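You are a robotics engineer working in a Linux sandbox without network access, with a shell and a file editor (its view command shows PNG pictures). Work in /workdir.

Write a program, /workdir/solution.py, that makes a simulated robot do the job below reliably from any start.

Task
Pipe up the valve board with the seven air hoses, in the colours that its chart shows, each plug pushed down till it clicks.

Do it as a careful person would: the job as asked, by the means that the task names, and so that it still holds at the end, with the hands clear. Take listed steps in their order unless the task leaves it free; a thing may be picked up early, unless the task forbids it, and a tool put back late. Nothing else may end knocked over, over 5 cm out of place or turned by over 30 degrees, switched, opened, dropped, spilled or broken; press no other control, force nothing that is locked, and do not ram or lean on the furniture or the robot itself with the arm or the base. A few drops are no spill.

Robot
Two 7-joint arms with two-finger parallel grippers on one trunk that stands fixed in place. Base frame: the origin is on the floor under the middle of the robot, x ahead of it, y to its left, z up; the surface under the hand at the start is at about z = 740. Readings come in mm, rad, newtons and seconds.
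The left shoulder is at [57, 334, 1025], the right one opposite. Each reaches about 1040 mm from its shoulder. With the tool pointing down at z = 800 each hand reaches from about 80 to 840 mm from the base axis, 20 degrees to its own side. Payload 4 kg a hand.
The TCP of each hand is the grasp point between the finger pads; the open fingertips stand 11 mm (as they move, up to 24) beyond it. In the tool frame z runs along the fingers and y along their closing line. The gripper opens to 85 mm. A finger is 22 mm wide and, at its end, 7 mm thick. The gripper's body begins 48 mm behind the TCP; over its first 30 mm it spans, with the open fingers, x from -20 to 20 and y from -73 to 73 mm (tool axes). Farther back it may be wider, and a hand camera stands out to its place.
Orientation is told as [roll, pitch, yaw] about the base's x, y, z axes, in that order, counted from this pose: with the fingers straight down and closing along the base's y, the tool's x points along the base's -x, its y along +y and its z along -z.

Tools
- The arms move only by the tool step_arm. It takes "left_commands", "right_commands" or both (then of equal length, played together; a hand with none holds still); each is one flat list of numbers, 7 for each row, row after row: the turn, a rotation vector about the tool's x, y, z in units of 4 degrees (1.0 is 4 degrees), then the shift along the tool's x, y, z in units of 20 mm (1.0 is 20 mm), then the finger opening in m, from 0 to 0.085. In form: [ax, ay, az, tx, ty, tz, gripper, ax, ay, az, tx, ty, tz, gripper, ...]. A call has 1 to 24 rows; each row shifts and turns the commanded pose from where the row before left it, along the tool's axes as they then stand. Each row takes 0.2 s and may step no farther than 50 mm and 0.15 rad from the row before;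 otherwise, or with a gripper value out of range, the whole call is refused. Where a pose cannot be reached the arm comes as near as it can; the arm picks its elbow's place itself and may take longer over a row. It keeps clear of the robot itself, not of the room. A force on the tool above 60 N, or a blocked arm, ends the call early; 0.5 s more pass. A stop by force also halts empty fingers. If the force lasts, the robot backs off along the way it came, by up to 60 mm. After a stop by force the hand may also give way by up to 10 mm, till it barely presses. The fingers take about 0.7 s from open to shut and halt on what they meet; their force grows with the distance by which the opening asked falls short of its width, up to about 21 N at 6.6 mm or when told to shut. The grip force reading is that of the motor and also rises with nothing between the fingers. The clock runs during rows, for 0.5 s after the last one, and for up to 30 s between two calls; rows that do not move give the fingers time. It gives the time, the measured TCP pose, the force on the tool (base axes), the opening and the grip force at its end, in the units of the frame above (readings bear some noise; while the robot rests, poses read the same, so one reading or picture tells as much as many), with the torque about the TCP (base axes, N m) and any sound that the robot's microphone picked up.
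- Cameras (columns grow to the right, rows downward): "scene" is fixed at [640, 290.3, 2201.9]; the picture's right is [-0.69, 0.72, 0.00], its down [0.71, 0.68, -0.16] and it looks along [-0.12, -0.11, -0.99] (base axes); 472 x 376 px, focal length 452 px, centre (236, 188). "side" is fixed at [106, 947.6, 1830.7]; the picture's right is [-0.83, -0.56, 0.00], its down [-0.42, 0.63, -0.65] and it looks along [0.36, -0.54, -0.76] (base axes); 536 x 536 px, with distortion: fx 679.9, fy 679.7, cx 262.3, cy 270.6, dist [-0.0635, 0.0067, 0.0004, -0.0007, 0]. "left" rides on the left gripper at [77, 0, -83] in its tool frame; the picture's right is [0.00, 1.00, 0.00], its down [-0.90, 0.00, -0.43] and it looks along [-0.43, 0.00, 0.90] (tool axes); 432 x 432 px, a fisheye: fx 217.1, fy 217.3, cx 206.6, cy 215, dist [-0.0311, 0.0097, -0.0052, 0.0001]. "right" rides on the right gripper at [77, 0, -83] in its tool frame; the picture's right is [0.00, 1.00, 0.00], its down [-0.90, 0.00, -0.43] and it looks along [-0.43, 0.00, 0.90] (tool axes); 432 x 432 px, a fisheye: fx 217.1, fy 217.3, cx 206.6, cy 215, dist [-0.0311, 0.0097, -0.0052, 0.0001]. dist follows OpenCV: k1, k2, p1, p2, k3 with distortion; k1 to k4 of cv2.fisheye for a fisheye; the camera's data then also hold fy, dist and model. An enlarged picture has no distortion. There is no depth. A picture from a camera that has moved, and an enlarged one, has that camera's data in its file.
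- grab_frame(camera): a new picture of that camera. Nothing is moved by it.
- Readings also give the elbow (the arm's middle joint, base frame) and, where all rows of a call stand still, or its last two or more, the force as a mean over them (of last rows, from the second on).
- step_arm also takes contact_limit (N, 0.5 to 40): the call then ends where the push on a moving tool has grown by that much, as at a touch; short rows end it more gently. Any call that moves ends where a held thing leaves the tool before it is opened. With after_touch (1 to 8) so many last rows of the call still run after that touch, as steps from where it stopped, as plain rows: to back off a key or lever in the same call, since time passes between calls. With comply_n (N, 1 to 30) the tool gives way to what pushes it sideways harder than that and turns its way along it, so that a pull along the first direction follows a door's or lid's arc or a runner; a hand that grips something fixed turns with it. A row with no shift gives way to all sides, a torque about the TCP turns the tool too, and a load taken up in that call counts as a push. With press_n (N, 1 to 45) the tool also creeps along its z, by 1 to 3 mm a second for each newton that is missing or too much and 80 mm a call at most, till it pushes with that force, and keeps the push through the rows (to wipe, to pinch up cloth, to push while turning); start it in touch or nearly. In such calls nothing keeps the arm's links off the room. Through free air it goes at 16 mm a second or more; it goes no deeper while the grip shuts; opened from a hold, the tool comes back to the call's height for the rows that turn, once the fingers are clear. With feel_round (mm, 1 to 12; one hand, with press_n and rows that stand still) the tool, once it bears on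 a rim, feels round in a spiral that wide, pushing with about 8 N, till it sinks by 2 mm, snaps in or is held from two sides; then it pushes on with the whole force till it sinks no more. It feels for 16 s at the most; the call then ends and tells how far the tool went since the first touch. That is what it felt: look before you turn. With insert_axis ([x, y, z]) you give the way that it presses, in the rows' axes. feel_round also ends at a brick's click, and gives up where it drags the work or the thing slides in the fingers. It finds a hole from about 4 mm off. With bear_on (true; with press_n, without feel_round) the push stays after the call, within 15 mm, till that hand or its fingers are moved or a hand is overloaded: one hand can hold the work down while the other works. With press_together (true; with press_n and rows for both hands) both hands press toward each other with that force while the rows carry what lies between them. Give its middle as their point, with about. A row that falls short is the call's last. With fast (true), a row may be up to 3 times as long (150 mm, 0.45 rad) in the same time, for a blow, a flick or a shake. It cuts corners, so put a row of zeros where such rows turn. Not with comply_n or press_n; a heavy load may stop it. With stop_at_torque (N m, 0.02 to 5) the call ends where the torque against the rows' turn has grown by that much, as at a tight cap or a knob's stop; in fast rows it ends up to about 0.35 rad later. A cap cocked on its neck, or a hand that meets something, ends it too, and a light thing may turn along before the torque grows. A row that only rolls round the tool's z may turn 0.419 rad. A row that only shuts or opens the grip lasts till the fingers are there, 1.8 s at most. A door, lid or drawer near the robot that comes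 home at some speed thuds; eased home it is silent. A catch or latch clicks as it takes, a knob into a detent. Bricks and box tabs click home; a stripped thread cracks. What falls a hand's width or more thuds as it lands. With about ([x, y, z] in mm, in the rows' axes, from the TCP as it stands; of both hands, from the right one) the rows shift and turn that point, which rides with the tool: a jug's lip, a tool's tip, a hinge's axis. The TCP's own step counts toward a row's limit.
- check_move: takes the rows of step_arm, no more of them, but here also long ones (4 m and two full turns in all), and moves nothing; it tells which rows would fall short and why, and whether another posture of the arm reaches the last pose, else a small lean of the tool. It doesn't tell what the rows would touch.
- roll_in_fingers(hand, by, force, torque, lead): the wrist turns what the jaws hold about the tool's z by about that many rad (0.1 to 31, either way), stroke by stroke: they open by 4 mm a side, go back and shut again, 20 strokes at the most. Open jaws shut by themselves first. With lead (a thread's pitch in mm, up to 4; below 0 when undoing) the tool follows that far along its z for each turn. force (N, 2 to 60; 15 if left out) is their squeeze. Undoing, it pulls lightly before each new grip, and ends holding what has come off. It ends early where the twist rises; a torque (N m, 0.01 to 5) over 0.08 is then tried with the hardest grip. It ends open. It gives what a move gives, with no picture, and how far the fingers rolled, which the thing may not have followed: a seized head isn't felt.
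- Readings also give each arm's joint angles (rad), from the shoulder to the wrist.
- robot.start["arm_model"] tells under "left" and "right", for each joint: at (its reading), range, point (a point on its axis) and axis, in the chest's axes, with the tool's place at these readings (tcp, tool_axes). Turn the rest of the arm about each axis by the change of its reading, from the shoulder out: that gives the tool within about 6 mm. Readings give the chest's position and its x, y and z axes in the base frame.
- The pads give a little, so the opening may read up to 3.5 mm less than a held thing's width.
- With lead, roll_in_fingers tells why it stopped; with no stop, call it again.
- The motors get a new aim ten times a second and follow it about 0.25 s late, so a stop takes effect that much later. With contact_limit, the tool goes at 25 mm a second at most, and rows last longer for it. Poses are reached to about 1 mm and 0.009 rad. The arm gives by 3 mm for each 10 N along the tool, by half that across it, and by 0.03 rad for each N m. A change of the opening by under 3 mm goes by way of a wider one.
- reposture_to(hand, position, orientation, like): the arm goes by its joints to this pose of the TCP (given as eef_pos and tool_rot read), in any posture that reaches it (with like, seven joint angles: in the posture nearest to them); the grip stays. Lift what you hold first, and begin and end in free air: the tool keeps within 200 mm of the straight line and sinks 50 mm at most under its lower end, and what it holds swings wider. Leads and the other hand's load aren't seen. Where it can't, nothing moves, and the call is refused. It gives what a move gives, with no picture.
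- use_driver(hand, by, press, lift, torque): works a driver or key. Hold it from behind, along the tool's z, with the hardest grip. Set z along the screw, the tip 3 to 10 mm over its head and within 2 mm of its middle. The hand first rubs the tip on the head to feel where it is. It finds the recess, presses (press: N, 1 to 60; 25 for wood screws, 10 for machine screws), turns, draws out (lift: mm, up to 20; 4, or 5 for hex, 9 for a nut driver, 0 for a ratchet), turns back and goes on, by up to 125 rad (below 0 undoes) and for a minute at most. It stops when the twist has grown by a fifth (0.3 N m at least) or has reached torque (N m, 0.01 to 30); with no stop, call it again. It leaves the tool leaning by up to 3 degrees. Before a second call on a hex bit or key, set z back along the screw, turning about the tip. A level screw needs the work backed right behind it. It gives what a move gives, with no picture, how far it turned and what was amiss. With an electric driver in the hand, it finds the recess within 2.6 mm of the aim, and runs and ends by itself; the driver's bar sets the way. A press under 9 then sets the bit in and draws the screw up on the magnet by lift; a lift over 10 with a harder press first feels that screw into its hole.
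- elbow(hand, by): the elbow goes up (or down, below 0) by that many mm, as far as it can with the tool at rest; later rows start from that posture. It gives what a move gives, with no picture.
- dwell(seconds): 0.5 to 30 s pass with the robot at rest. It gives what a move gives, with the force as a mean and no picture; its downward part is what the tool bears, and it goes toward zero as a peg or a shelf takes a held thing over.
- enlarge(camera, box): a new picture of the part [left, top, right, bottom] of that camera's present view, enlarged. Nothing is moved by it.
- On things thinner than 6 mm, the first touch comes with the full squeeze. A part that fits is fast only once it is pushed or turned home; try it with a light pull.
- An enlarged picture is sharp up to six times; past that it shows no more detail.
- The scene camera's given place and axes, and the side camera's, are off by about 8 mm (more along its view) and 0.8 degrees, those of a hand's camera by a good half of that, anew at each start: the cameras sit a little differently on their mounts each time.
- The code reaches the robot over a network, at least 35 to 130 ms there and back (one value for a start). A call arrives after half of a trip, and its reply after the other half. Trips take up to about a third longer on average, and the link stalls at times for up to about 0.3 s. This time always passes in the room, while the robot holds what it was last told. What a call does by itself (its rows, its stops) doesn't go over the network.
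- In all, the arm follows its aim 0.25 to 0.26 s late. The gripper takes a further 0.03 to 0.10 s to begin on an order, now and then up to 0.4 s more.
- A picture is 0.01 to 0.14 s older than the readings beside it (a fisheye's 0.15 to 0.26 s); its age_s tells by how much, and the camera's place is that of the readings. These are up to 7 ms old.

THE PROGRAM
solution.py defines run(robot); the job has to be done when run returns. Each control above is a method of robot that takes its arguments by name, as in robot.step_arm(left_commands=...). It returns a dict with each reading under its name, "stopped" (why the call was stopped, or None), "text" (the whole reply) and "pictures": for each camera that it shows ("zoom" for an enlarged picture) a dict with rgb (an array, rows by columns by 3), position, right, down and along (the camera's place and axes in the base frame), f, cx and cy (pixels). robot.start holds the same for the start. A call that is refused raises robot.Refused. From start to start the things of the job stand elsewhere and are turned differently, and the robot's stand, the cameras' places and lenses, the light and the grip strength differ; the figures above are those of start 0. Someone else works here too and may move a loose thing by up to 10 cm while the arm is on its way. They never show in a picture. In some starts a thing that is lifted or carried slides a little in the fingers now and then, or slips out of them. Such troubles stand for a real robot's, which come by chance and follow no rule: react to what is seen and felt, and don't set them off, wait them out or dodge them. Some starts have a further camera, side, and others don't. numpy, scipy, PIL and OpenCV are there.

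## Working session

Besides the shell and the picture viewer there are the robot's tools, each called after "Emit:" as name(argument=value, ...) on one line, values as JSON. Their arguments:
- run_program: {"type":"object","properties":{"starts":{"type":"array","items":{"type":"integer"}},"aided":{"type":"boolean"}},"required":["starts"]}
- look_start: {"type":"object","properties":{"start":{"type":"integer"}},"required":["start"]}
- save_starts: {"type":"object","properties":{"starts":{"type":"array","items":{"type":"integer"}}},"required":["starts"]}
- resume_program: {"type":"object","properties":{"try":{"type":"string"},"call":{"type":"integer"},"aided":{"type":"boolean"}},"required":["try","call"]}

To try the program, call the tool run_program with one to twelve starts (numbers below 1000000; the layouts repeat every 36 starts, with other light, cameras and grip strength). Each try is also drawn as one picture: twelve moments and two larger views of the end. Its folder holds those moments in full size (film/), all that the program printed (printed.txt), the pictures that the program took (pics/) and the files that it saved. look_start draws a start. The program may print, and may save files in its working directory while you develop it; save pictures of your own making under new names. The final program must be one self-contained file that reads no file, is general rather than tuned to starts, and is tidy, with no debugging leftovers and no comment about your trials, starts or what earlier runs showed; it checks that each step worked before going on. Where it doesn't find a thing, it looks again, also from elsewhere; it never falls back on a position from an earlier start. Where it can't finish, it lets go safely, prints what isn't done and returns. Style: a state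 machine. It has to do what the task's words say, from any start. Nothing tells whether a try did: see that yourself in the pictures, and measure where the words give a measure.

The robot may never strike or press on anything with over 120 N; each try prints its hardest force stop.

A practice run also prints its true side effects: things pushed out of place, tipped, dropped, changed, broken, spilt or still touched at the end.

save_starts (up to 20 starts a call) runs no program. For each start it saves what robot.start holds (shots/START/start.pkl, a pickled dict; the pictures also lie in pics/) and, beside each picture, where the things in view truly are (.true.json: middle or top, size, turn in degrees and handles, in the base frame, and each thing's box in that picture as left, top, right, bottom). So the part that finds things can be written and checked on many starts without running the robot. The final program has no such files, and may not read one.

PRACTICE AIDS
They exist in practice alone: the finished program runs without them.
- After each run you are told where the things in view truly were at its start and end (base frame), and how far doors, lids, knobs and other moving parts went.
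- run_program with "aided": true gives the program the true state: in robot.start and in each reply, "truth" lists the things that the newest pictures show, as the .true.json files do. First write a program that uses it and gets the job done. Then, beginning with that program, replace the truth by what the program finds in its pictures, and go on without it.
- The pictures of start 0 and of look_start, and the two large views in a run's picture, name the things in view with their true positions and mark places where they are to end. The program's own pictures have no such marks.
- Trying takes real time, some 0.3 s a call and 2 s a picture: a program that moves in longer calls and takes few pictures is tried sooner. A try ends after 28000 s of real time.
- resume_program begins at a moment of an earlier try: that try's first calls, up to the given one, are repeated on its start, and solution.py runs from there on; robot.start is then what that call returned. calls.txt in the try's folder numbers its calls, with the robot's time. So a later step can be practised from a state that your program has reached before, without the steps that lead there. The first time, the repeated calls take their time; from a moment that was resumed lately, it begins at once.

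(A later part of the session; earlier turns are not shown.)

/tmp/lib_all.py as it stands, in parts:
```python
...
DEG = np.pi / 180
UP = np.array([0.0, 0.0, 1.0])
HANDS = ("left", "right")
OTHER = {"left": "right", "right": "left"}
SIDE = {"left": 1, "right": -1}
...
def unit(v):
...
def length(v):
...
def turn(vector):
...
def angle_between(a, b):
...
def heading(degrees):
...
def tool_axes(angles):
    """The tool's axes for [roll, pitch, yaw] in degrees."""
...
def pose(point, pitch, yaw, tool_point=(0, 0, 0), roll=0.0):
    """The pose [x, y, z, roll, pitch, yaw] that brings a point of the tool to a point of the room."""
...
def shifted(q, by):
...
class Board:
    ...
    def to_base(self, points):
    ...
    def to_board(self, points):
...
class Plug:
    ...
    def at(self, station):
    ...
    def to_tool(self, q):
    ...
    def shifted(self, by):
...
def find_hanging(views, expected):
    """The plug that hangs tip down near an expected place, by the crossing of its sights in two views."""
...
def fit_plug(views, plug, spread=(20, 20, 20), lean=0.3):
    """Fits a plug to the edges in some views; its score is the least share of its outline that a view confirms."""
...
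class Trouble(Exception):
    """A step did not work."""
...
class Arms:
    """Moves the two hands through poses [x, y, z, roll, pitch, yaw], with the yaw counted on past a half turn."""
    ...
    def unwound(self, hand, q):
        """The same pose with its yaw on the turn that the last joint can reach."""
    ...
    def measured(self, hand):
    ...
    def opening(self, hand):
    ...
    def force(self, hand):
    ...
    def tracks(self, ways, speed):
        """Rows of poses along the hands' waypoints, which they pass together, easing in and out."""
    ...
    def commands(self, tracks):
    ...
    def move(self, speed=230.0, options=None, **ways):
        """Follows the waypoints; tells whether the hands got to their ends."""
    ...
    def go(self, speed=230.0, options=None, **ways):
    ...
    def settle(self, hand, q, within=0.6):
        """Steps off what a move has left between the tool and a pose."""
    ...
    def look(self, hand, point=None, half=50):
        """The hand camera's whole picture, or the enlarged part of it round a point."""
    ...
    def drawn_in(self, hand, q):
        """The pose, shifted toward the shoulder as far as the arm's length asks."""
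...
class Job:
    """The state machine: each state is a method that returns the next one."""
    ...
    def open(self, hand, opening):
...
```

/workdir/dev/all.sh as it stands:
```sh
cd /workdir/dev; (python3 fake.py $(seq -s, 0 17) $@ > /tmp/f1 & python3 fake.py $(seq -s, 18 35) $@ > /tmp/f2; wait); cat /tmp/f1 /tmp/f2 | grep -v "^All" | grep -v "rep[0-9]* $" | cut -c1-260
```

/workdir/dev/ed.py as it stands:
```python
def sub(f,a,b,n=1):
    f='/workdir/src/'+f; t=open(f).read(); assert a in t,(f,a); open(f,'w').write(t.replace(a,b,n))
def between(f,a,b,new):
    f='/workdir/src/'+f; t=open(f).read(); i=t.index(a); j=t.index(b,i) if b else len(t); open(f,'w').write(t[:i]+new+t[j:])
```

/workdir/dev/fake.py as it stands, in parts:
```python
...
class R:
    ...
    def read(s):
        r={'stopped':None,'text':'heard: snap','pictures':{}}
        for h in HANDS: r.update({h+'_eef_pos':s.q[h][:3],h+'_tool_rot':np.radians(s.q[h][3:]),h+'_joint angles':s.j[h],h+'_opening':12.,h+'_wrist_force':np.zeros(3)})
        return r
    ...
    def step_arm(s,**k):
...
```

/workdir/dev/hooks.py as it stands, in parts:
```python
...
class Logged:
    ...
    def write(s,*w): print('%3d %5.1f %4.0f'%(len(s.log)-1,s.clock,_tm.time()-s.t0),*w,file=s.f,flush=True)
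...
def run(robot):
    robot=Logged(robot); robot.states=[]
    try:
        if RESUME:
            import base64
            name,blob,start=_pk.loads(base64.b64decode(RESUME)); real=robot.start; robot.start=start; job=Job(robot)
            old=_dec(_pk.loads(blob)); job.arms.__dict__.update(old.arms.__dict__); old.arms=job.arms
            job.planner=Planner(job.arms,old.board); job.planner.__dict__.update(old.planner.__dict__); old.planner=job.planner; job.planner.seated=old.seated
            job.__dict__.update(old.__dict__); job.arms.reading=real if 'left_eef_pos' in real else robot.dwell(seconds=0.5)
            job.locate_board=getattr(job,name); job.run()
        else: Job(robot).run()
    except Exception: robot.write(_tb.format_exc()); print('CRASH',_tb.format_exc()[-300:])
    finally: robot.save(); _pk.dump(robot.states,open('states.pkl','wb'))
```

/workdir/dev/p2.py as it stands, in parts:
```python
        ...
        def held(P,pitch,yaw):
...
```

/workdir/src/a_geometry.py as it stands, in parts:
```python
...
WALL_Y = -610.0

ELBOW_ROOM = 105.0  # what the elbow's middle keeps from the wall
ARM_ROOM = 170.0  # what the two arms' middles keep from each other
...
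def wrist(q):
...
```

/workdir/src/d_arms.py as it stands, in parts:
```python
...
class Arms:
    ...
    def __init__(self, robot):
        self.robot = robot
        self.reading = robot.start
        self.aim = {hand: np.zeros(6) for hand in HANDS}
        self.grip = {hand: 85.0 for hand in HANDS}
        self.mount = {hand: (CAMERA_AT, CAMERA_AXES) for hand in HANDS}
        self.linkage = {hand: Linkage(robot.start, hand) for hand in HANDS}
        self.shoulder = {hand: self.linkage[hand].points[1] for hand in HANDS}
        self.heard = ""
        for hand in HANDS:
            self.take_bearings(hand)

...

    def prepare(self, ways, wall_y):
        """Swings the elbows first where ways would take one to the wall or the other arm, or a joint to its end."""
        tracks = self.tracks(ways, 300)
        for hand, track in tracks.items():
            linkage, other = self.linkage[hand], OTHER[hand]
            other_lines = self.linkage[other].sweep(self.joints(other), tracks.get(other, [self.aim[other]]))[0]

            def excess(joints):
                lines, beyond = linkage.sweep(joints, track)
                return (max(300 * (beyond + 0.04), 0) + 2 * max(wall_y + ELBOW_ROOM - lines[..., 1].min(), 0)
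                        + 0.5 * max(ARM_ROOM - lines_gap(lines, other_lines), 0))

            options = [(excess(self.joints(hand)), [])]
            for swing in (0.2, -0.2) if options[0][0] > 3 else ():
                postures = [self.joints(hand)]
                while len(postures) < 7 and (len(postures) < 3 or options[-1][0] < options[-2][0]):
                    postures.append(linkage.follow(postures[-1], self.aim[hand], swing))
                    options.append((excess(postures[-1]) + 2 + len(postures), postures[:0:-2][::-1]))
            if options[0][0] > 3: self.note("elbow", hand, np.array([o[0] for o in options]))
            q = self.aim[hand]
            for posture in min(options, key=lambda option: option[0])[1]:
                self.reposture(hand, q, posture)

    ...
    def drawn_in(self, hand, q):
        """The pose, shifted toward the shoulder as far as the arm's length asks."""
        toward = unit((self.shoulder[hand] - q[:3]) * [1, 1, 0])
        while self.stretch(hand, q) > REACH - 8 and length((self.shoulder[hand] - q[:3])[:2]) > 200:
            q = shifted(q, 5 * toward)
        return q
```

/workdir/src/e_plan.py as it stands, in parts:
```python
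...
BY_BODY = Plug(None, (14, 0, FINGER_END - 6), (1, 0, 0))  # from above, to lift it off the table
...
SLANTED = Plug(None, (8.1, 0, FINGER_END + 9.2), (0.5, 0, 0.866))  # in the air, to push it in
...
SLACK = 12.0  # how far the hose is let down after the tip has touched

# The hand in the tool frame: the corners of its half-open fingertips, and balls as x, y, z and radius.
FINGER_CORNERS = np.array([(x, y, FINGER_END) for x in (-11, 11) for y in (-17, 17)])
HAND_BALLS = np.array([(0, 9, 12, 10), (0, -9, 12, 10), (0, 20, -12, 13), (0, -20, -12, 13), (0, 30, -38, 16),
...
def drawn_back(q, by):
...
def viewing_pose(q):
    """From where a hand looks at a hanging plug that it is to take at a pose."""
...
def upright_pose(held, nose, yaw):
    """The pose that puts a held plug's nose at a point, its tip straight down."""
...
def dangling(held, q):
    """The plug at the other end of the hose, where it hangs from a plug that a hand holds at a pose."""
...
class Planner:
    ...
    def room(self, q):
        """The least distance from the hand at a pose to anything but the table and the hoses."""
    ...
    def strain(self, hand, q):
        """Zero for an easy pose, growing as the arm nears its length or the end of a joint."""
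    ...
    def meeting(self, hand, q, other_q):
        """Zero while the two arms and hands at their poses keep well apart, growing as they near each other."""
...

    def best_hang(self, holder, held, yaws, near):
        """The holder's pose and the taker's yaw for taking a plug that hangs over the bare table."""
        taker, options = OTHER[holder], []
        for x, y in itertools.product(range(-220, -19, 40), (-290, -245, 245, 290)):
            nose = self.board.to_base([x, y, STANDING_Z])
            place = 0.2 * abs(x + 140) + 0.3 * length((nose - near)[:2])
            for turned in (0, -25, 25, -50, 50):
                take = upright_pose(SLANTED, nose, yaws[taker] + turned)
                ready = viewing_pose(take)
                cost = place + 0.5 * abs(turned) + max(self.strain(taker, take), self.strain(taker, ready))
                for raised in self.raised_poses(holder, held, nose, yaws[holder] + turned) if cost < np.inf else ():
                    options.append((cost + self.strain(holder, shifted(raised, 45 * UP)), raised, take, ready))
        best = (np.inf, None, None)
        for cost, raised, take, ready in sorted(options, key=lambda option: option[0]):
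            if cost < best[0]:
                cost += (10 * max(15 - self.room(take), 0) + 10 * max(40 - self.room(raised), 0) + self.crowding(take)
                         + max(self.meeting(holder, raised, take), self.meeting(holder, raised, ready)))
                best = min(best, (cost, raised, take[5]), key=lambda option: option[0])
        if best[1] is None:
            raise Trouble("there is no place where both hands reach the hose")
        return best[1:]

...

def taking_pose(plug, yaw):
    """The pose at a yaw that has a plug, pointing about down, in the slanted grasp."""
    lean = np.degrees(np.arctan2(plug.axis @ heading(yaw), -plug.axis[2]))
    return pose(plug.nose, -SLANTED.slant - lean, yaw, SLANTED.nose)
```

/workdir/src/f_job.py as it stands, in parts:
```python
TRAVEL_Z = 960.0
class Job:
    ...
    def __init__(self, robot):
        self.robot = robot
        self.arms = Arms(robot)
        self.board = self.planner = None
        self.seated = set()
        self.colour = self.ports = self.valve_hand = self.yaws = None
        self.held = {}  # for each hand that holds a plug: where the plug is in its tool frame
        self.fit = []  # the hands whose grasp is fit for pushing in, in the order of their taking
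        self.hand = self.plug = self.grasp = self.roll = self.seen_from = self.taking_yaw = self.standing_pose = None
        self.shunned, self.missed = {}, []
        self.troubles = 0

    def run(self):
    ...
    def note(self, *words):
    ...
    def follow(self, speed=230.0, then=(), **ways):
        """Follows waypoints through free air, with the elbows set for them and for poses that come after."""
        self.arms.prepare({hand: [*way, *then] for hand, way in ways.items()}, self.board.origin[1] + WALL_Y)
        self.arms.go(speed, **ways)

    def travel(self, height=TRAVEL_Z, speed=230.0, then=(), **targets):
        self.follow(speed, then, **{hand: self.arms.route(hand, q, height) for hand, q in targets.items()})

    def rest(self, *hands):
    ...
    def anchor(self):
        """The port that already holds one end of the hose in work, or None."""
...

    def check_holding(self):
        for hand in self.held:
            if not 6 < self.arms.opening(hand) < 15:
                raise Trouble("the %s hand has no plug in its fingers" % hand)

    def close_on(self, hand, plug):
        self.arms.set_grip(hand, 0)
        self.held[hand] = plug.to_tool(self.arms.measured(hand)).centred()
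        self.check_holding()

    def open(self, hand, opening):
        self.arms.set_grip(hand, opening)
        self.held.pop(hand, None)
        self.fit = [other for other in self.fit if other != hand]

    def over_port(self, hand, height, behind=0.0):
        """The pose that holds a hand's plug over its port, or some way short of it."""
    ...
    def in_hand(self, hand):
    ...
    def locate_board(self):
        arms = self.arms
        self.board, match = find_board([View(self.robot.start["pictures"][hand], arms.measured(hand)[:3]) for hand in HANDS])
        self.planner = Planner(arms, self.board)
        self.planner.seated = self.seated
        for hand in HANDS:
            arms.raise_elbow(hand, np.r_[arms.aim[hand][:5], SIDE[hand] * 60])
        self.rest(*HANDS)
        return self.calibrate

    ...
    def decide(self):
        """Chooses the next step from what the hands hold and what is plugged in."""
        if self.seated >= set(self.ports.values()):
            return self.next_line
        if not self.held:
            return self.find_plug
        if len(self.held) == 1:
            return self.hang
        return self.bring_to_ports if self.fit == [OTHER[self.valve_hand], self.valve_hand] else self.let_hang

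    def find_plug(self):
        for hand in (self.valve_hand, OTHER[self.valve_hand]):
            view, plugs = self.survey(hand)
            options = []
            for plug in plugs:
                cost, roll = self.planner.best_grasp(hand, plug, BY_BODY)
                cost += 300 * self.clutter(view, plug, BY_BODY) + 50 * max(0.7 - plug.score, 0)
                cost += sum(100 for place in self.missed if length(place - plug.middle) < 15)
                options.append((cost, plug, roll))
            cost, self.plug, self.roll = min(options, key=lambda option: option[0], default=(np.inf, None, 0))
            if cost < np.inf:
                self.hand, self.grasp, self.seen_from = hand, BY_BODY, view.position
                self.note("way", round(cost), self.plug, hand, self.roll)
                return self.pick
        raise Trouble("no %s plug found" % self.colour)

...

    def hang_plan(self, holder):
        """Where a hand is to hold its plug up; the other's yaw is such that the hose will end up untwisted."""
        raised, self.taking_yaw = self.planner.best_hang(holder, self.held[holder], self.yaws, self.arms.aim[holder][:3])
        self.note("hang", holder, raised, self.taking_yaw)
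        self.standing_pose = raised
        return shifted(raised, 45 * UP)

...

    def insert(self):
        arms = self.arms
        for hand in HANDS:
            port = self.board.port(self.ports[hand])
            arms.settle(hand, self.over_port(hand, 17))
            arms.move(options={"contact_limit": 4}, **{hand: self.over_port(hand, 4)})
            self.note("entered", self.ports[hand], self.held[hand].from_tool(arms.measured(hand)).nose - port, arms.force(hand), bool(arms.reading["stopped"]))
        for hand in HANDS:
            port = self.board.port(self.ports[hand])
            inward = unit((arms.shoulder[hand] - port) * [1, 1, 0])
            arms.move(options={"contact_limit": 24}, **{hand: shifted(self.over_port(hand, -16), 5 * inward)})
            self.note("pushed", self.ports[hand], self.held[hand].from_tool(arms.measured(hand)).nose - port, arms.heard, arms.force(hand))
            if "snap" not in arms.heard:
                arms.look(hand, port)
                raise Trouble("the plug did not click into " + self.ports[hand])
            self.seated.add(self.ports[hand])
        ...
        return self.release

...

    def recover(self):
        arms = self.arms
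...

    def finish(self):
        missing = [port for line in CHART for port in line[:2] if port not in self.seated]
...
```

View /workdir/v/m.png

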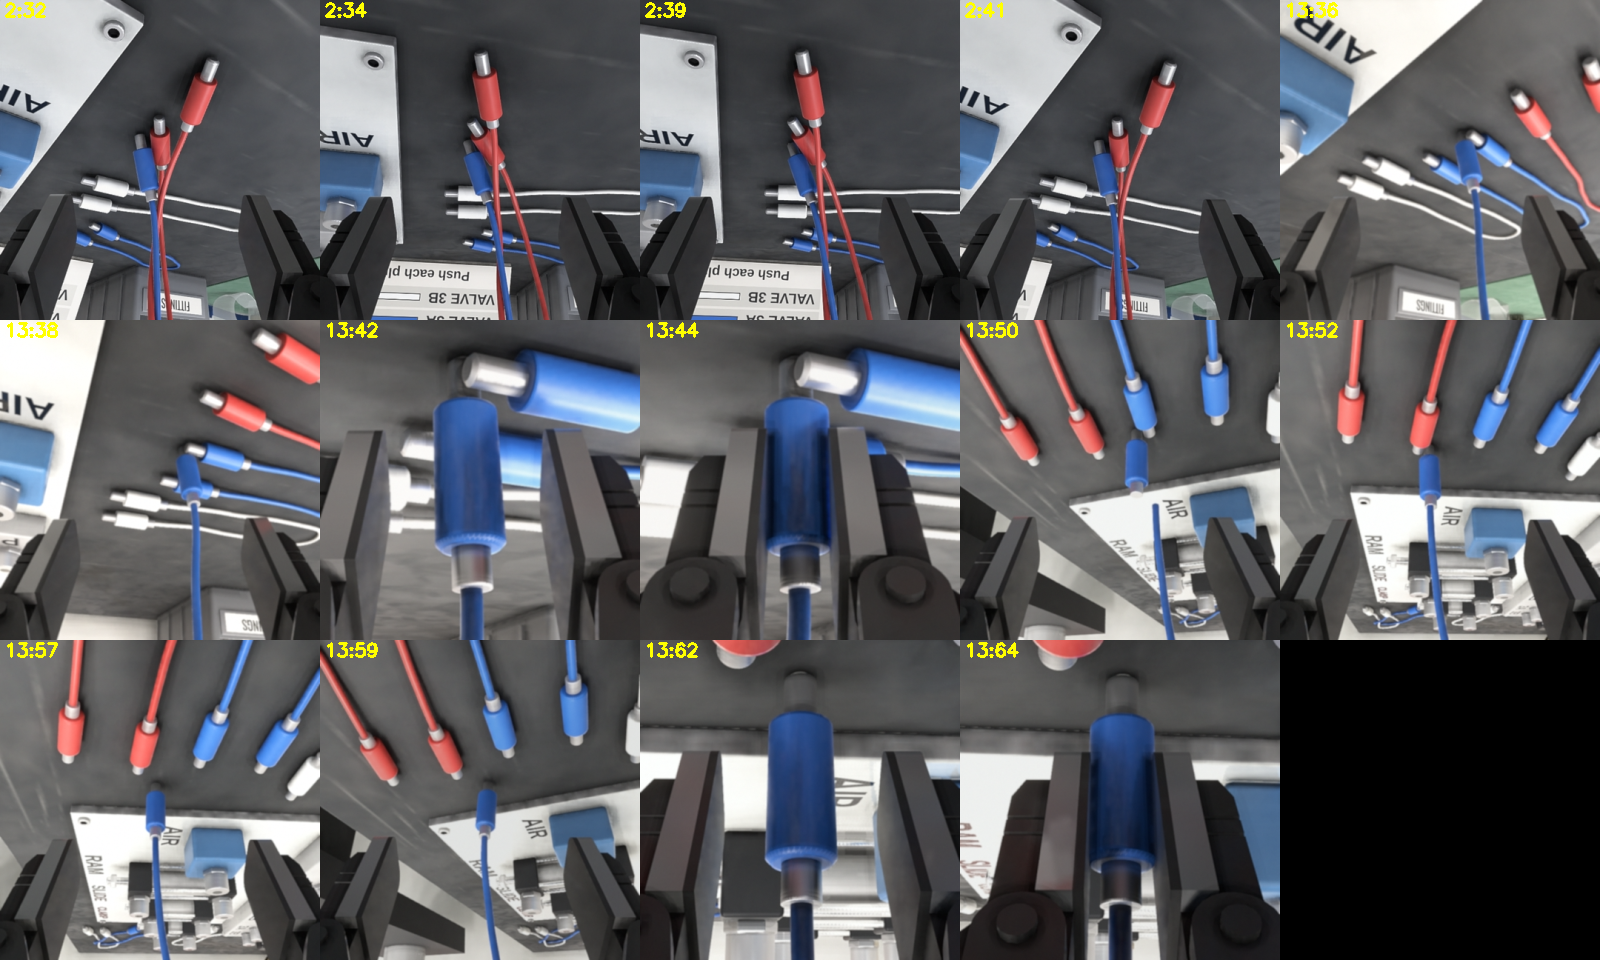

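```bash
cd /workdir && tail -6 runs/021_start13/notes.txt | cut -c1-200; python3 - <<'E'
import pickle,numpy as np
np.set_printoptions(precision=1,suppress=True,linewidth=200)
L=pickle.load(open('runs/021_start13/log.pkl','rb'))
for n in (63,65):
    r=L[n][2]; print(n,r['stopped'],[ (k,r[k]) for k in r if 'opening' in k or 'gripper_force' in k or 'eef' in k]); print(r['text'][:300])
print(len(L[65][1]['left_commands'])/7)
E
ls runs/021_start13/film
```

```text
 64 105.2  164 state decide
 64 105.2  164 state bring_to_ports
 64 105.2  164 gaps [100.1  93.5  93.5  91.5] [208.4 147.2 147.2 147.4]
 65 109.9  173 TROUBLE the left hand has no plug in its fingers
 65 109.9  173 state recover
 65 109.9  173 state finish
63 None [('left_eef_pos', [472.3, 300.4, 783.7]), ('left_opening', 13.3), ('left_gripper_force', 28.8), ('right_eef_pos', [436.9, 265.5, 1071.2]), ('right_opening', 12.9), ('right_gripper_force', 28.7)]
clock: 105.2
left_eef_pos: [472.3, 300.4, 783.7]
left_tool_rot: [-0.005, -0.684, -1.478]
left_wrist_force: [-0.5, 0.1, 0.3]
left_mean force: [-0.05, -0.06, 0.19]
left_wrist_torque: [0.0, 0.0, 0.02]
left_opening: 13.3
left_gripper_force: 28.8
left_joint angles: [-0.759, 0.911, -0.543, 1.911, -0.396, 
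65 None [('left_eef_pos', [667.8, 93.1, 837.5]), ('left_opening', 1.5), ('left_gripper_force', 29.0), ('right_eef_pos', [522.3, 126.3, 846.2]), ('right_opening', 12.4), ('right_gripper_force', 29.1)]
clock: 109.9
left_eef_pos: [667.8, 93.1, 837.5]
left_tool_rot: [-0.004, -0.52, -1.911]
left_wrist_force: [-0.1, 0.2, 0.4]
left_wrist_torque: [0.04, -0.05, -0.04]
left_opening: 1.5
left_gripper_force: 29.0
left_joint angles: [-0.01, 1.133, -0.436, 0.836, -0.126, 1.295, -1.393]
left_elbow: [437.7, 342
19.0
00_0s.png
01_15s.png
02_23s.png
03_39s.png
04_44s.png
05_56s.png
06_64s.png
07_74s.png
08_81s.png
09_95s.png
10_100s.png
11_110s.png
```

```bash
cd /workdir && cat > dev/x2.py <<'E'

_mv=Arms.move
def _move(self,speed=230.0,options=None,**ways):
    if len(ways)<2: return _mv(self,speed,options,**ways)
    tr=self.tracks(ways,speed)
    for i in range(0,len(tr['left']),2):
        part={h:t[i:i+2] for h,t in tr.items()}; r=self.reading=self.robot.step_arm(**self.commands(part))
        for h in HANDS: self.aim[h]=part[h][-1]
        q=self.measured('left'); t=min([t for t in r['truth'] if t['name']=='blue hose plug'],key=lambda t:length(t['centre']-q[:3]))
        self.robot.write('X',q,self.measured('right')[:3],r['left_opening'],r['right_opening'],self.force('left'),(t['centre']-q[:3])@tool_axes(q[3:]),t['tilt'])
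    self.look('left'); self.look('right'); self.robot.grab_frame(camera='scene')
    raise SystemExit
Arms.move=_move
E
sed -i 's/except Exception: robot.write/except SystemExit: pass\n    except Exception: robot.write/' dev/hooks.py; ./build.sh 021_start13 64 x2
```

```text
resume at decide
1410 solution.py
```

Emit:
resume_program(try="021_start13", call=64, aided=true)

```text
start 13: the program ran to its end; ended at 116 s after 13 calls; force stops 0; side effects: ah blue5 b is still touched; ah blue5 is still touched; picture: runs/022_start13/film.png
truly, at the start (base frame, mm): red air hose middle [461.0, 444.0, 743.0]; red hose plug middle [420.0, 338.0, 746.0], turned 169.0 degrees; red hose plug middle [460.0, 330.0, 746.0], turned -10.0 degrees; blue air hose middle [527.0, 450.0, 743.0]; blue hose plug middle [500.0, 340.0, 746.0], turned 176.0 degrees; blue hose plug middle [540.0, 337.0, 746.0], turned -3.0 degrees; blue air hose middle [441.0, -293.0, 744.0]; blue hose plug middle [476.0, -185.0, 746.0], turned 150.0 degrees; blue hose plug middle [518.0, -206.0, 746.0], turned 149.0 degrees; blue air hose middle [650.0, 424.0, 744.0]; blue hose plug middle [667.0, 315.0, 746.0], turned 18.0 degrees; blue hose plug middle [703.0, 320.0, 746.0], turned 20.0 degrees; white air hose middle [418.0, -316.0, 744.0]; white hose plug middle [387.0, -200.0, 746.0], turned -168.0 degrees; white hose plug middle [420.0, -210.0, 747.0], turned -155.0 degrees; white air hose middle [595.0, 420.0, 743.0]
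truly, at the end (base frame, mm): red air hose middle [460.0, 444.0, 743.0]; red hose plug middle [421.0, 338.0, 747.0], turned 167.0 degrees; red hose plug middle [463.0, 330.0, 746.0], turned -6.0 degrees; blue air hose middle [527.0, 450.0, 743.0]; blue hose plug middle [500.0, 340.0, 746.0], turned 176.0 degrees; blue hose plug middle [540.0, 337.0, 746.0], turned -3.0 degrees; blue air hose middle [441.0, -293.0, 744.0]; blue hose plug middle [476.0, -185.0, 746.0], turned 150.0 degrees; blue hose plug middle [518.0, -206.0, 746.0], turned 149.0 degrees; blue air hose middle [622.0, 103.0, 908.0]; blue hose plug middle [666.0, 100.0, 802.0], turned 66.0 degrees; blue hose plug middle [531.0, 130.0, 827.0], turned 124.0 degrees; white air hose middle [418.0, -316.0, 744.0]; white hose plug middle [387.0, -200.0, 746.0], turned -168.0 degrees; white hose plug middle [420.0, -210.0, 747.0], turned -155.0 degrees; white air hose middle [594.0, 420.0, 743.0]
```

```bash
cd /workdir && grep " X " runs/022_start13/notes.txt | cut -c1-170; python3 dev/pics.py 432 3 022_start13:1-30
```

```text
  1 106.3    2 X [503.7 280.4 814.4  -0.2 -39.  275.3] [ 439.9  260.5 1066.9] 4.9 12.9 [ 0.   0.2 -0.4] [31.5 -0.6 39.4] 11
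  2 107.4    4 X [544.3 252.3 855.   -0.1 -39.  275.3] [ 444.7  253.9 1061.4] 2.5 12.9 [ 0.4  0.1 -0.3] [32.7 -0.2 39.2] 10
  3 108.4    6 X [584.6 225.4 895.2  -0.2 -39.  275.3] [ 448.4  248.  1054.4] 2.5 12.9 [-0.5 -0.6 -0.3] [32.8 -1.4 39.3] 10
  4 109.4    7 X [618.  199.2 937.6   0.  -37.7 272.7] [ 455.   237.6 1046.1] 2.5 12.9 [ 0.5  0.2 -0.6] [32.5 -2.9 38.9] 9
  5 110.4    9 X [620.9 174.  985.5   0.1 -32.7 257.9] [ 472.   209.9 1022.3] 2.5 12.9 [ 0.1 -0.2  0.2] [32.2 -1.2 39.3] 5
  6 111.6   11 X [ 640.9  135.4 1000.9    0.   -30.   250.3] [ 496.   169.2 1002.7] 2.5 12.3 [-0.7 -0.1 -0.8] [31.  -0.3 39.7] 3
  7 112.6   12 X [667.4  92.1 978.6   0.1 -30.  250.2] [522.9 125.7 979.3] 2.5 12.3 [ 0.5 -0.9  0. ] [31.2  0.1 39.3] 3
  8 113.8   15 X [667.6  92.7 913.5   0.  -30.  250.3] [523.2 126.2 918.5] 2.5 12.3 [-0.4 -0.3 -0.1] [31.4 -0.2 39. ] 3
  9 114.9   17 X [669.   92.3 852.4   0.2 -30.  250.2] [522.7 126.5 858.9] 2.5 12.3 [-1.   0.4  3. ] [30.8 -1.8 38.1] 2
 10 115.7   18 X [669.4  91.9 845.1   0.4 -30.  250.2] [522.2 126.5 847.3] 2.5 12.3 [-0.8 -1.2  9.1] [27.2 -6.2 34. ] 9
```

```bash
cd /workdir && cat > dev/x2.py <<'E'

def _x(self):
    arms=self.arms
    for dz in (0,2,2,3,3,5,5,10,10,20,30):
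        arms.move(40,left=shifted(arms.aim['left'],dz*UP)); r=arms.reading
        q=arms.measured('left'); t=min([t for t in r['truth'] if t['name']=='blue hose plug'],key=lambda t:length(t['centre']-q[:3]))
        self.robot.write('X',q,r['left_opening'],r['left_gripper_force'],arms.force('left'),(t['centre']-q[:3])@tool_axes(q[3:]),t['tilt'])
    raise SystemExit
Job.bring_to_ports=_x
E
./build.sh 021_start13 64 x2
```

```text
resume at decide
1406 solution.py
```

Emit:
resume_program(try="021_start13", call=64, aided=true)

```text
start 13: the program ran to its end; ended at 116 s after 11 calls; force stops 0; side effects: ah blue5 a is still touched; ah blue5 b is still touched; picture: runs/023_start13/film.png
truly, at the start (base frame, mm): red air hose middle [461.0, 444.0, 743.0]; red hose plug middle [420.0, 338.0, 746.0], turned 169.0 degrees; red hose plug middle [460.0, 330.0, 746.0], turned -10.0 degrees; blue air hose middle [527.0, 450.0, 743.0]; blue hose plug middle [500.0, 340.0, 746.0], turned 176.0 degrees; blue hose plug middle [540.0, 337.0, 746.0], turned -3.0 degrees; blue air hose middle [441.0, -293.0, 744.0]; blue hose plug middle [476.0, -185.0, 746.0], turned 150.0 degrees; blue hose plug middle [518.0, -206.0, 746.0], turned 149.0 degrees; blue air hose middle [650.0, 424.0, 744.0]; blue hose plug middle [667.0, 315.0, 746.0], turned 18.0 degrees; blue hose plug middle [703.0, 320.0, 746.0], turned 20.0 degrees; white air hose middle [418.0, -316.0, 744.0]; white hose plug middle [387.0, -200.0, 746.0], turned -168.0 degrees; white hose plug middle [420.0, -210.0, 747.0], turned -155.0 degrees; white air hose middle [595.0, 420.0, 743.0]
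truly, at the end (base frame, mm): red air hose middle [460.0, 444.0, 743.0]; red hose plug middle [421.0, 338.0, 747.0], turned 167.0 degrees; red hose plug middle [463.0, 330.0, 746.0], turned -6.0 degrees; blue air hose middle [527.0, 450.0, 743.0]; blue hose plug middle [500.0, 340.0, 746.0], turned 176.0 degrees; blue hose plug middle [540.0, 337.0, 746.0], turned -3.0 degrees; blue air hose middle [441.0, -293.0, 744.0]; blue hose plug middle [476.0, -185.0, 746.0], turned 150.0 degrees; blue hose plug middle [518.0, -206.0, 746.0], turned 149.0 degrees; blue air hose middle [509.0, 303.0, 1007.0]; blue hose plug middle [474.0, 287.0, 853.0], turned 98.0 degrees; blue hose plug middle [443.0, 272.0, 1051.0], turned 147.0 degrees; white air hose middle [418.0, -316.0, 744.0]; white hose plug middle [387.0, -200.0, 746.0], turned -168.0 degrees; white hose plug middle [420.0, -210.0, 747.0], turned -155.0 degrees; white air hose middle [594.0, 420.0, 743.0]
```

```bash
cd /workdir && grep " X " runs/023_start13/notes.txt | cut -c1-170
```

```text
  1 106.1    1 X [472.3 300.4 783.5  -0.3 -39.2 275.3] 13.2 28.7 [-0.4  0.   0.3] [ 1.9  0.6 23.6] 10
  2 106.9    1 X [473.  299.8 785.1  -0.2 -39.2 275.3] 12.8 29.0 [-0.3  0.  -0.3] [ 2.8 -0.1 23.7] 10
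  3 107.7    2 X [473.2 299.7 787.5  -0.2 -39.1 275.3] 12.8 28.8 [ 0.2  0.8 -0.2] [ 3.  -0.3 23.9] 10
  4 108.6    3 X [473.1 299.7 790.2  -0.2 -39.2 275.3] 12.8 29.3 [ 0.4  0.  -0.2] [ 2.9 -0.2 23.7] 10
  5 109.4    4 X [473.3 299.6 792.5  -0.3 -39.2 275.3] 12.8 28.6 [0.1 0.2 0.9] [ 3.2 -0.3 23.9] 10
  6 110.2    5 X [473.  299.5 797.8  -0.3 -39.2 275.3] 12.8 29.2 [-0.4  0.3 -0.3] [ 2.  -0.1 23.9] 10
  7 111.0    6 X [473.  300.4 803.2  -0.3 -39.2 275.3] 12.8 28.9 [ 0.3 -0.1  0.8] [ 2.4 -0.1 24.1] 10
  8 112.0    7 X [473.  300.1 812.9  -0.3 -39.2 275.3] 12.8 28.4 [-0.2  0.   0.1] [ 2.4 -0.1 23.7] 10
  9 113.0    8 X [473.1 300.1 822.9  -0.2 -39.1 275.2] 12.8 28.9 [-0.4  0.2 -1. ] [ 2.4 -0.2 23.7] 10
 10 114.4   10 X [473.3 300.6 843.4  -0.2 -39.1 275.3] 12.8 29.2 [-0.4  0.6  0.1] [ 2.3 -0.5 24.4] 10
 11 116.1   12 X [473.3 300.5 873.2  -0.2 -39.2 275.3] 12.8 28.7 [-0.4  0.2  0.1] [ 2.3 -0.5 24.2] 10
```

```bash
cd /workdir && cat > /tmp/e.py <<'E'
from ed import *
between('e_plan.py',"def taking_pose(",None,'''def taking_pose(plug, yaw):
    """The pose near a yaw that has a standing plug in the slanted grasp, leaning with it as far as the table allows."""
    ahead, aside = heading(yaw), heading(yaw + 90)
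    lean = np.clip(np.arctan2(plug.axis @ ahead, -plug.axis[2]) / DEG, -12, 9)
    roll = np.clip(np.arcsin(plug.axis @ aside), -0.2, 0.2)
    axes = turn(ahead * roll) @ tool_axes([0, -SLANTED.slant - lean, yaw])
    angles = Rotation.from_matrix(axes * [-1, 1, -1]).as_euler("xyz", degrees=True)
    angles[2] += 360 * np.round((yaw - angles[2]) / 360)
    return np.r_[plug.at(-10) - axes @ SLANTED.at(-10), angles]
''')
sub('e_plan.py',"def best_hang(self, holder, held, yaws, near):","def best_hang(self, holder, held, yaws, near, shunned):")
sub('e_plan.py',"            for turned in (0, -25, 25, -50, 50):","            place += sum(80 for spot in shunned if length(spot - nose) < 50)\n            for turned in (0, -25, 25, -50, 50):")
sub('e_plan.py',"cost + self.strain(holder, shifted(raised, 45 * UP)), raised","cost + self.strain(holder, shifted(raised, (110 if held.slant > 60 else 45) * UP)), raised")
sub('e_plan.py',"options.append((cost + self.strain(holder, shifted(raised, (110 if held.slant > 60 else 45) * UP)), raised, take, ready))","""top = shifted(raised, (SHEDDING_LIFT if held.slant > 60 else CLEAR_LIFT) * UP)
                    options.append((cost + self.strain(holder, raised) + 0.3 * self.strain(holder, top), raised, take, ready))""")
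sub('e_plan.py',"\n# The hand in the tool frame","CLEAR_LIFT = 45.0  # from there up till the plug hangs clear of the things on the table\nSHEDDING_LIFT = 195.0  # and till a hose that was lifted along has slid off\n\n# The hand in the tool frame")
between('f_job.py',"    def hang_plan(self","    def insert(self",'''    def plan_hang(self, holder):
        """Chooses where a hand is to stand the free plug on the table, and the other hand's yaw for taking it."""
        self.standing_pose, self.taking_yaw = self.planner.best_hang(holder, self.held[holder], self.yaws,
                                                                     self.arms.aim[holder][:3], self.missed)
        self.note("hang", holder, self.standing_pose, self.taking_yaw)

    def hang(self):
        """Lifts the held plug till the other one hangs free, and brings that over its place on the table."""
        arms, (holder,) = self.arms, self.held
        self.plan_hang(holder)
        start, fresh = arms.aim[holder], holder not in self.fit
        top = shifted(self.standing_pose, (SHEDDING_LIFT if fresh else 120) * UP)
        share = np.linspace(0, 1, 9)[1:, None]
        way = start + np.minimum(1.3 * share, 1) * (top - start)
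        way[:, :2] = start[:2] + fresh * 50 * heading(start[5])[:2] * np.sin(np.pi * share)
        way[:, 2:3] = start[2] + share * (top - start)[2]
        self.rest(OTHER[holder])
        self.carry(140, **{holder: way})
        self.carry(140, **{holder: [top, shifted(self.standing_pose, CLEAR_LIFT * UP)]})
        return self.take

    def let_hang(self):
        """One hand goes up with its plug, and the other brings its end under it and lets go."""
        arms, holder = self.arms, self.holder()
        giver = OTHER[holder]
        self.plan_hang(holder)
        raised = shifted(self.standing_pose, CLEAR_LIFT * UP)
        below = dangling(self.held[holder], raised)
        end = pose(below.nose + 60 * UP - 60 * heading(self.taking_yaw), -30, self.taking_yaw, BY_BODY.nose)
        if giver in self.fit:
            end = upright_pose(SLANTED, below.nose + 25 * UP - 20 * heading(self.taking_yaw), self.taking_yaw)
        share = np.linspace(0, 1, 9)[1:, None]
        ways = {hand: arms.aim[hand] + share * (q - arms.aim[hand]) for hand, q in ((holder, raised), (giver, end))}
        if arms.aim[giver][2] > arms.aim[holder][2] + 100:
            ways[giver][:, :3] += 190 * np.sin(np.pi * share) * unit(0.6 * heading(raised[5]) + [0, SIDE[giver], 0])
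            ways[giver][:, 4] = np.clip(ways[giver][:, 4], -30, 30)
        self.carry(160, **ways)
        self.open(giver, 45)
        arms.go(120, **{giver: arms.drawn_in(giver, drawn_back(arms.aim[giver], 45))})
        return self.take

    def take(self):
        """The free plug is stood on its tip; the free hand looks at it from two sides and takes it in the slanted grasp."""
        arms, (holder,), yaw = self.arms, self.held, self.taking_yaw
        taker, expected = OTHER[holder], dangling(self.held[holder], self.standing_pose).shifted(SLACK * UP)
        self.missed.append(expected.nose)
        looks = [viewing_pose(taking_pose(expected, yaw + way)) for way in (-25, 25, 0)]
        aside = min(looks[:2], key=lambda q: self.planner.strain(taker, q) + self.planner.meeting(taker, q, self.standing_pose))
        looks = [arms.drawn_in(taker, q) for q in (aside, looks[2])]
        self.carry(25, **{holder: [self.standing_pose]})
        way = [looks[0]]
        if length((arms.aim[taker] - looks[0])[:2]) > 200:
            above = np.r_[(looks[0][:3] - 15 * heading(looks[0][5]))[:2], TRAVEL_Z, looks[0][3:]]
            way = [np.r_[0.6 * arms.aim[taker][:2] + 0.4 * above[:2], above[2:]], above] + way
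        arms.grip[taker] = 60.0
        self.carry(230, then=[looks[1], taking_pose(expected, yaw)], **{taker: way})
        views = [arms.look(taker, expected.middle, 90)]
        self.note("expected", expected)
        for count in range(1, 5):
            self.carry(230, **{taker: [looks[count % 2]]})
            views = [views[-1], arms.look(taker, expected.middle, 90)]
            plug = find_hanging(views, expected)
            self.note("taker sees", plug)
            if plug.score > 0.55:
                break
        else:
            raise Trouble("no plug is seen to stand under the hose")
        q = taking_pose(plug, yaw)
        askew = angle_between(plug.to_tool(q).axis, SLANTED.axis)
        if askew > 13 or self.planner.room(q) < -3 or self.planner.strain(taker, q) == np.inf:
            raise Trouble("the plug does not stand well for taking")
        arms.grip[taker] = 28.0
        arms.go(150, **{taker: shifted(drawn_back(q, 45), -10 * heading(yaw))})
        arms.go(60, **{taker: q})
        arms.settle(taker, q)
        near = arms.look(taker, plug.middle)
        plug = max(fit_plug(views + [near], plug), fit_plug([near], plug, spread=(4, 4, 0.3), lean=0.03),
                   key=lambda fitted: fitted.score + 0.2 * (fitted is None))
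        self.note("taker sees", plug)
        self.close_on(taker, plug)
        self.fit.append(taker)
        self.carry(50, **{taker: [shifted(arms.aim[taker], 30 * UP)]})
        self.missed.pop()
        self.in_hand(taker)
        return self.decide

    def bring_to_ports(self):
        """Brings the hands level, so that the hose stands as an arch between them, and then over the ports."""
        arms, low = self.arms, self.fit[-1]
        high = OTHER[low]
        above = {hand: self.over_port(hand, 170, 25) for hand in HANDS}
        apart = (above[low] - above[high])[:3]
        start = arms.aim[high]
        level = np.r_[(2 * start[:2] + above[high][:2]) / 3, 1010, above[high][3:]]
        ways = {high: [(2 * start + level) / 3, level]}
        ways[low] = [np.r_[ways[high][0][:2] + 170 * unit(apart)[:2], 930, arms.aim[low][3:]], np.r_[level[:3] + apart, above[low][3:]]]
        self.carry(160, **ways)
        self.carry(160, **{hand: [q] for hand, q in above.items()})
        self.carry(120, **{hand: [self.over_port(hand, 50, 25)] for hand in HANDS})
        arms.go(60, **{hand: [self.over_port(hand, 17, 25), self.over_port(hand, 17)] for hand in HANDS})
        self.check_holding()
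        for hand in HANDS:
            self.in_hand(hand)
        return self.insert

''')
sub('f_job.py',"    def travel(self",'''    def carry(self, speed, then=(), **ways):
        """Follows waypoints as far as the arms reach, and checks that no plug was lost on the way."""
        self.follow(speed, then, **{hand: [self.arms.drawn_in(hand, q) for q in way] for hand, way in ways.items()})
        self.check_holding()

    def travel(self''')
between('f_job.py',"    def check_holding(self","    def close_on(",'''    def has_plug(self, hand):
        return 11 < self.arms.opening(hand) < 15

    def check_holding(self):
        for hand in self.held:
            if hand not in self.spoilt and not self.has_plug(hand):
                raise Trouble("the %s hand has no plug in its fingers" % hand)

    def holder(self):
        """Of two hands on the hose, the one that keeps its plug while the other takes a new grasp."""
        return min(self.held, key=lambda hand: (hand in self.spoilt, hand not in self.fit, hand == self.valve_hand))

''')
sub('f_job.py',"        self.held.pop(hand, None)\n","        self.held.pop(hand, None)\n        self.spoilt.discard(hand)\n")
sub('f_job.py',"        self.hand = self.plug =","        self.spoilt = set()  # the hands whose plug has slipped\n        self.hand = self.plug =")
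between('f_job.py',"        if len(self.held) == 1:","    def find_plug(",'''        if self.spoilt == set(self.held):
            return self.lay_down
        if len(self.held) == 1:
            return self.hang
        return self.bring_to_ports if len(self.fit) == 2 and not self.spoilt else self.let_hang

''')
between('f_job.py',"    def recover(self","    def finish(",'''    def lay_down(self):
        """Lays the hose on the bare table and lets go of it."""
        arms = self.arms
        if len(self.held) == 2:
            self.open(min(HANDS, key=arms.opening), 45)
        (hand,) = self.held
        if arms.opening(hand) > 0.7:
            start = arms.aim[hand]
            side = np.sign(self.board.to_board(start[:3])[1]) if abs(self.board.to_board(start[:3])[1]) > 200 else SIDE[hand]
            far, near = (arms.unwound(hand, pose(self.board.to_base([x, side * y, z]), -20, SIDE[hand] * (90 if side == SIDE[hand] else 0)))
                         for x, y, z in ((-60, 300, 1150), (-200, 280, 785)))
            self.carry(140, **{hand: [np.r_[start[:2], 1150, start[3:]], far, near]})
        self.open(hand, 45)
        self.carry(120, **{hand: [drawn_back(arms.aim[hand], 45)]})
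        return self.decide

    def recover(self):
        """Takes stock of the hands after a step that did not work, and brings them up into free air."""
        arms = self.arms
        self.troubles += 1
        if self.troubles > 8 or self.anchor() is not None:
            return self.finish
        self.spoilt |= {hand for hand in self.held if not self.has_plug(hand)}
        for hand in list(self.spoilt):
            if arms.opening(hand) < 0.7 or arms.opening(hand) > 15:
                self.open(hand, 30)
        for hand in set(HANDS) - set(self.held):
            if arms.aim[hand][2] < 900:
                self.follow(100, **{hand: [arms.drawn_in(hand, drawn_back(arms.aim[hand], 70))]})
        if len(self.held) == 2 and max(q[2] for q in arms.aim.values()) < 950:
            self.carry(100, **{hand: [np.r_[q[:2], 1000, q[3:]]] for hand, q in arms.aim.items()})
        return self.decide

''')
sub('f_job.py',"""        plug = max(fit_plug(views + [near], plug), fit_plug([near], plug, spread=(4, 4, 0.3), lean=0.03),
                   key=lambda fitted: fitted.score + 0.2 * (fitted is None))
""","""        plug = fit_plug(views + [near], plug)
        self.note("taker sees", plug)
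        if plug.score < 0.7:
            plug = fit_plug([near], plug, spread=(4, 4, 0.3), lean=0.03)
""")
sub('f_job.py',"        self.troubles = 0\n        for hand in HANDS:","        self.troubles, self.missed = 0, []\n        for hand in HANDS:")
E
PYTHONPATH=dev python3 /tmp/e.py && sed -i "s/h+'_opening':12./h+'_opening':12.8/" dev/fake.py && bash dev/all.sh; ./build.sh
```

```text
0 [696. 112.] t546 cpu7 rep5 2B let_hang arms 33
1 [752. 112.] t552 cpu7 rep7 2B take hands 0; 2B bring_to_ports hands 2; 2B bring_to_ports arms 2
9 [608.  64.] t548 cpu7 rep7 3A hang rroom 6
10 [652. -36.] t547 cpu7 rep6 3A hang rroom 22
11 [700.  56.] t545 cpu6 rep5 2B hang rroom 5; 2B let_hang arms 1; 3B hang rroom 15
12 [652. -84.] t557 cpu7 rep11 2B hang rroom 5; 3B hang rroom 19
13 [648.  64.] t550 cpu7 rep8 3B hang rroom 8
14 [656.  68.] t544 cpu6 rep5 2B hang rroom 17
16 [644. -88.] t546 cpu6 rep5 2B hang rroom 4
17 [700.  64.] t545 cpu6 rep5 3A hang rroom 13
18 [700.  68.] t548 cpu7 rep9 2B let_hang arms 1
19 [604.  12.] t547 cpu6 rep5 3A hang rroom 2
20 [604.  64.] t544 cpu6 rep5 2B hang rroom 3; 2B take hands 3
21 [656. -84.] t555 cpu7 rep11 1A take rj7 0
22 [600.  68.] t545 cpu7 rep6 2B hang wall 15; 3B hang rroom 23
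24 [600. -44.] t546 cpu6 rep6 3B hang rroom 16
26 [704.  56.] t544 cpu7 rep7 2B hang rroom 6; 2B let_hang arms 3
27 [608. -36.] t546 cpu7 rep5 3B hang rroom 15
28 [652.  16.] t549 cpu7 rep5 2A take rj7 3
30 [704.  60.] t545 cpu7 rep6 2B let_hang arms 3
32 [596.   8.] t550 cpu6 rep9 3A hang rroom 12; P take rj7 0
34 [604.  16.] t548 cpu6 rep6 3A hang rroom 27
1451 solution.py
```

```bash
cd /workdir && cat > /tmp/e.py <<'E'
from ed import *
sub('d_arms.py','''        """The pose, shifted toward the shoulder as far as the arm's length asks."""
''','''        """The pose, shifted off the wall and toward the shoulder as far as the wrist's size and the arm's length ask."""
        q = shifted(q, [0, max(self.wall_y + WRIST_ROOM - wrist(q)[1], 0), 0])
''')
sub('d_arms.py','''        self.heard = ""
        for hand in HANDS:''','''        self.heard = ""
        self.wall_y = -np.inf
        for hand in HANDS:''')
sub('d_arms.py',"def prepare(self, ways, wall_y):","def prepare(self, ways):")
sub('d_arms.py',"2 * max(wall_y + ELBOW_ROOM","2 * max(self.wall_y + ELBOW_ROOM")
sub('f_job.py',", self.board.origin[1] + WALL_Y)",")")
sub('f_job.py',"        self.planner.seated = self.seated\n","        self.planner.seated = self.seated\n        arms.wall_y = self.board.origin[1] + WALL_Y\n")
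sub('a_geometry.py',"ELBOW_ROOM = 105.0  # what the elbow's middle keeps from the wall","ELBOW_ROOM, WRIST_ROOM = 105.0, 85.0  # what their middles keep from the wall")
E
PYTHONPATH=dev python3 /tmp/e.py && bash dev/all.sh; ./build.sh
```

```text
0 [696. 112.] t546 cpu6 rep5 2B let_hang arms 33
1 [752. 112.] t552 cpu6 rep7 2B take hands 0; 2B bring_to_ports hands 2; 2B bring_to_ports arms 2
11 [700.  56.] t545 cpu6 rep5 2B let_hang arms 1
18 [700.  68.] t548 cpu6 rep9 2B let_hang arms 1
20 [604.  64.] t544 cpu6 rep5 2B take hands 3
21 [656. -84.] t555 cpu7 rep11 1A take rj7 0
26 [704.  56.] t544 cpu6 rep7 2B let_hang arms 3
28 [652.  16.] t549 cpu6 rep5 2A take rj7 3
30 [704.  60.] t545 cpu6 rep6 2B let_hang arms 3
32 [596.   8.] t550 cpu7 rep9 P take rj7 0
1454 solution.py
```

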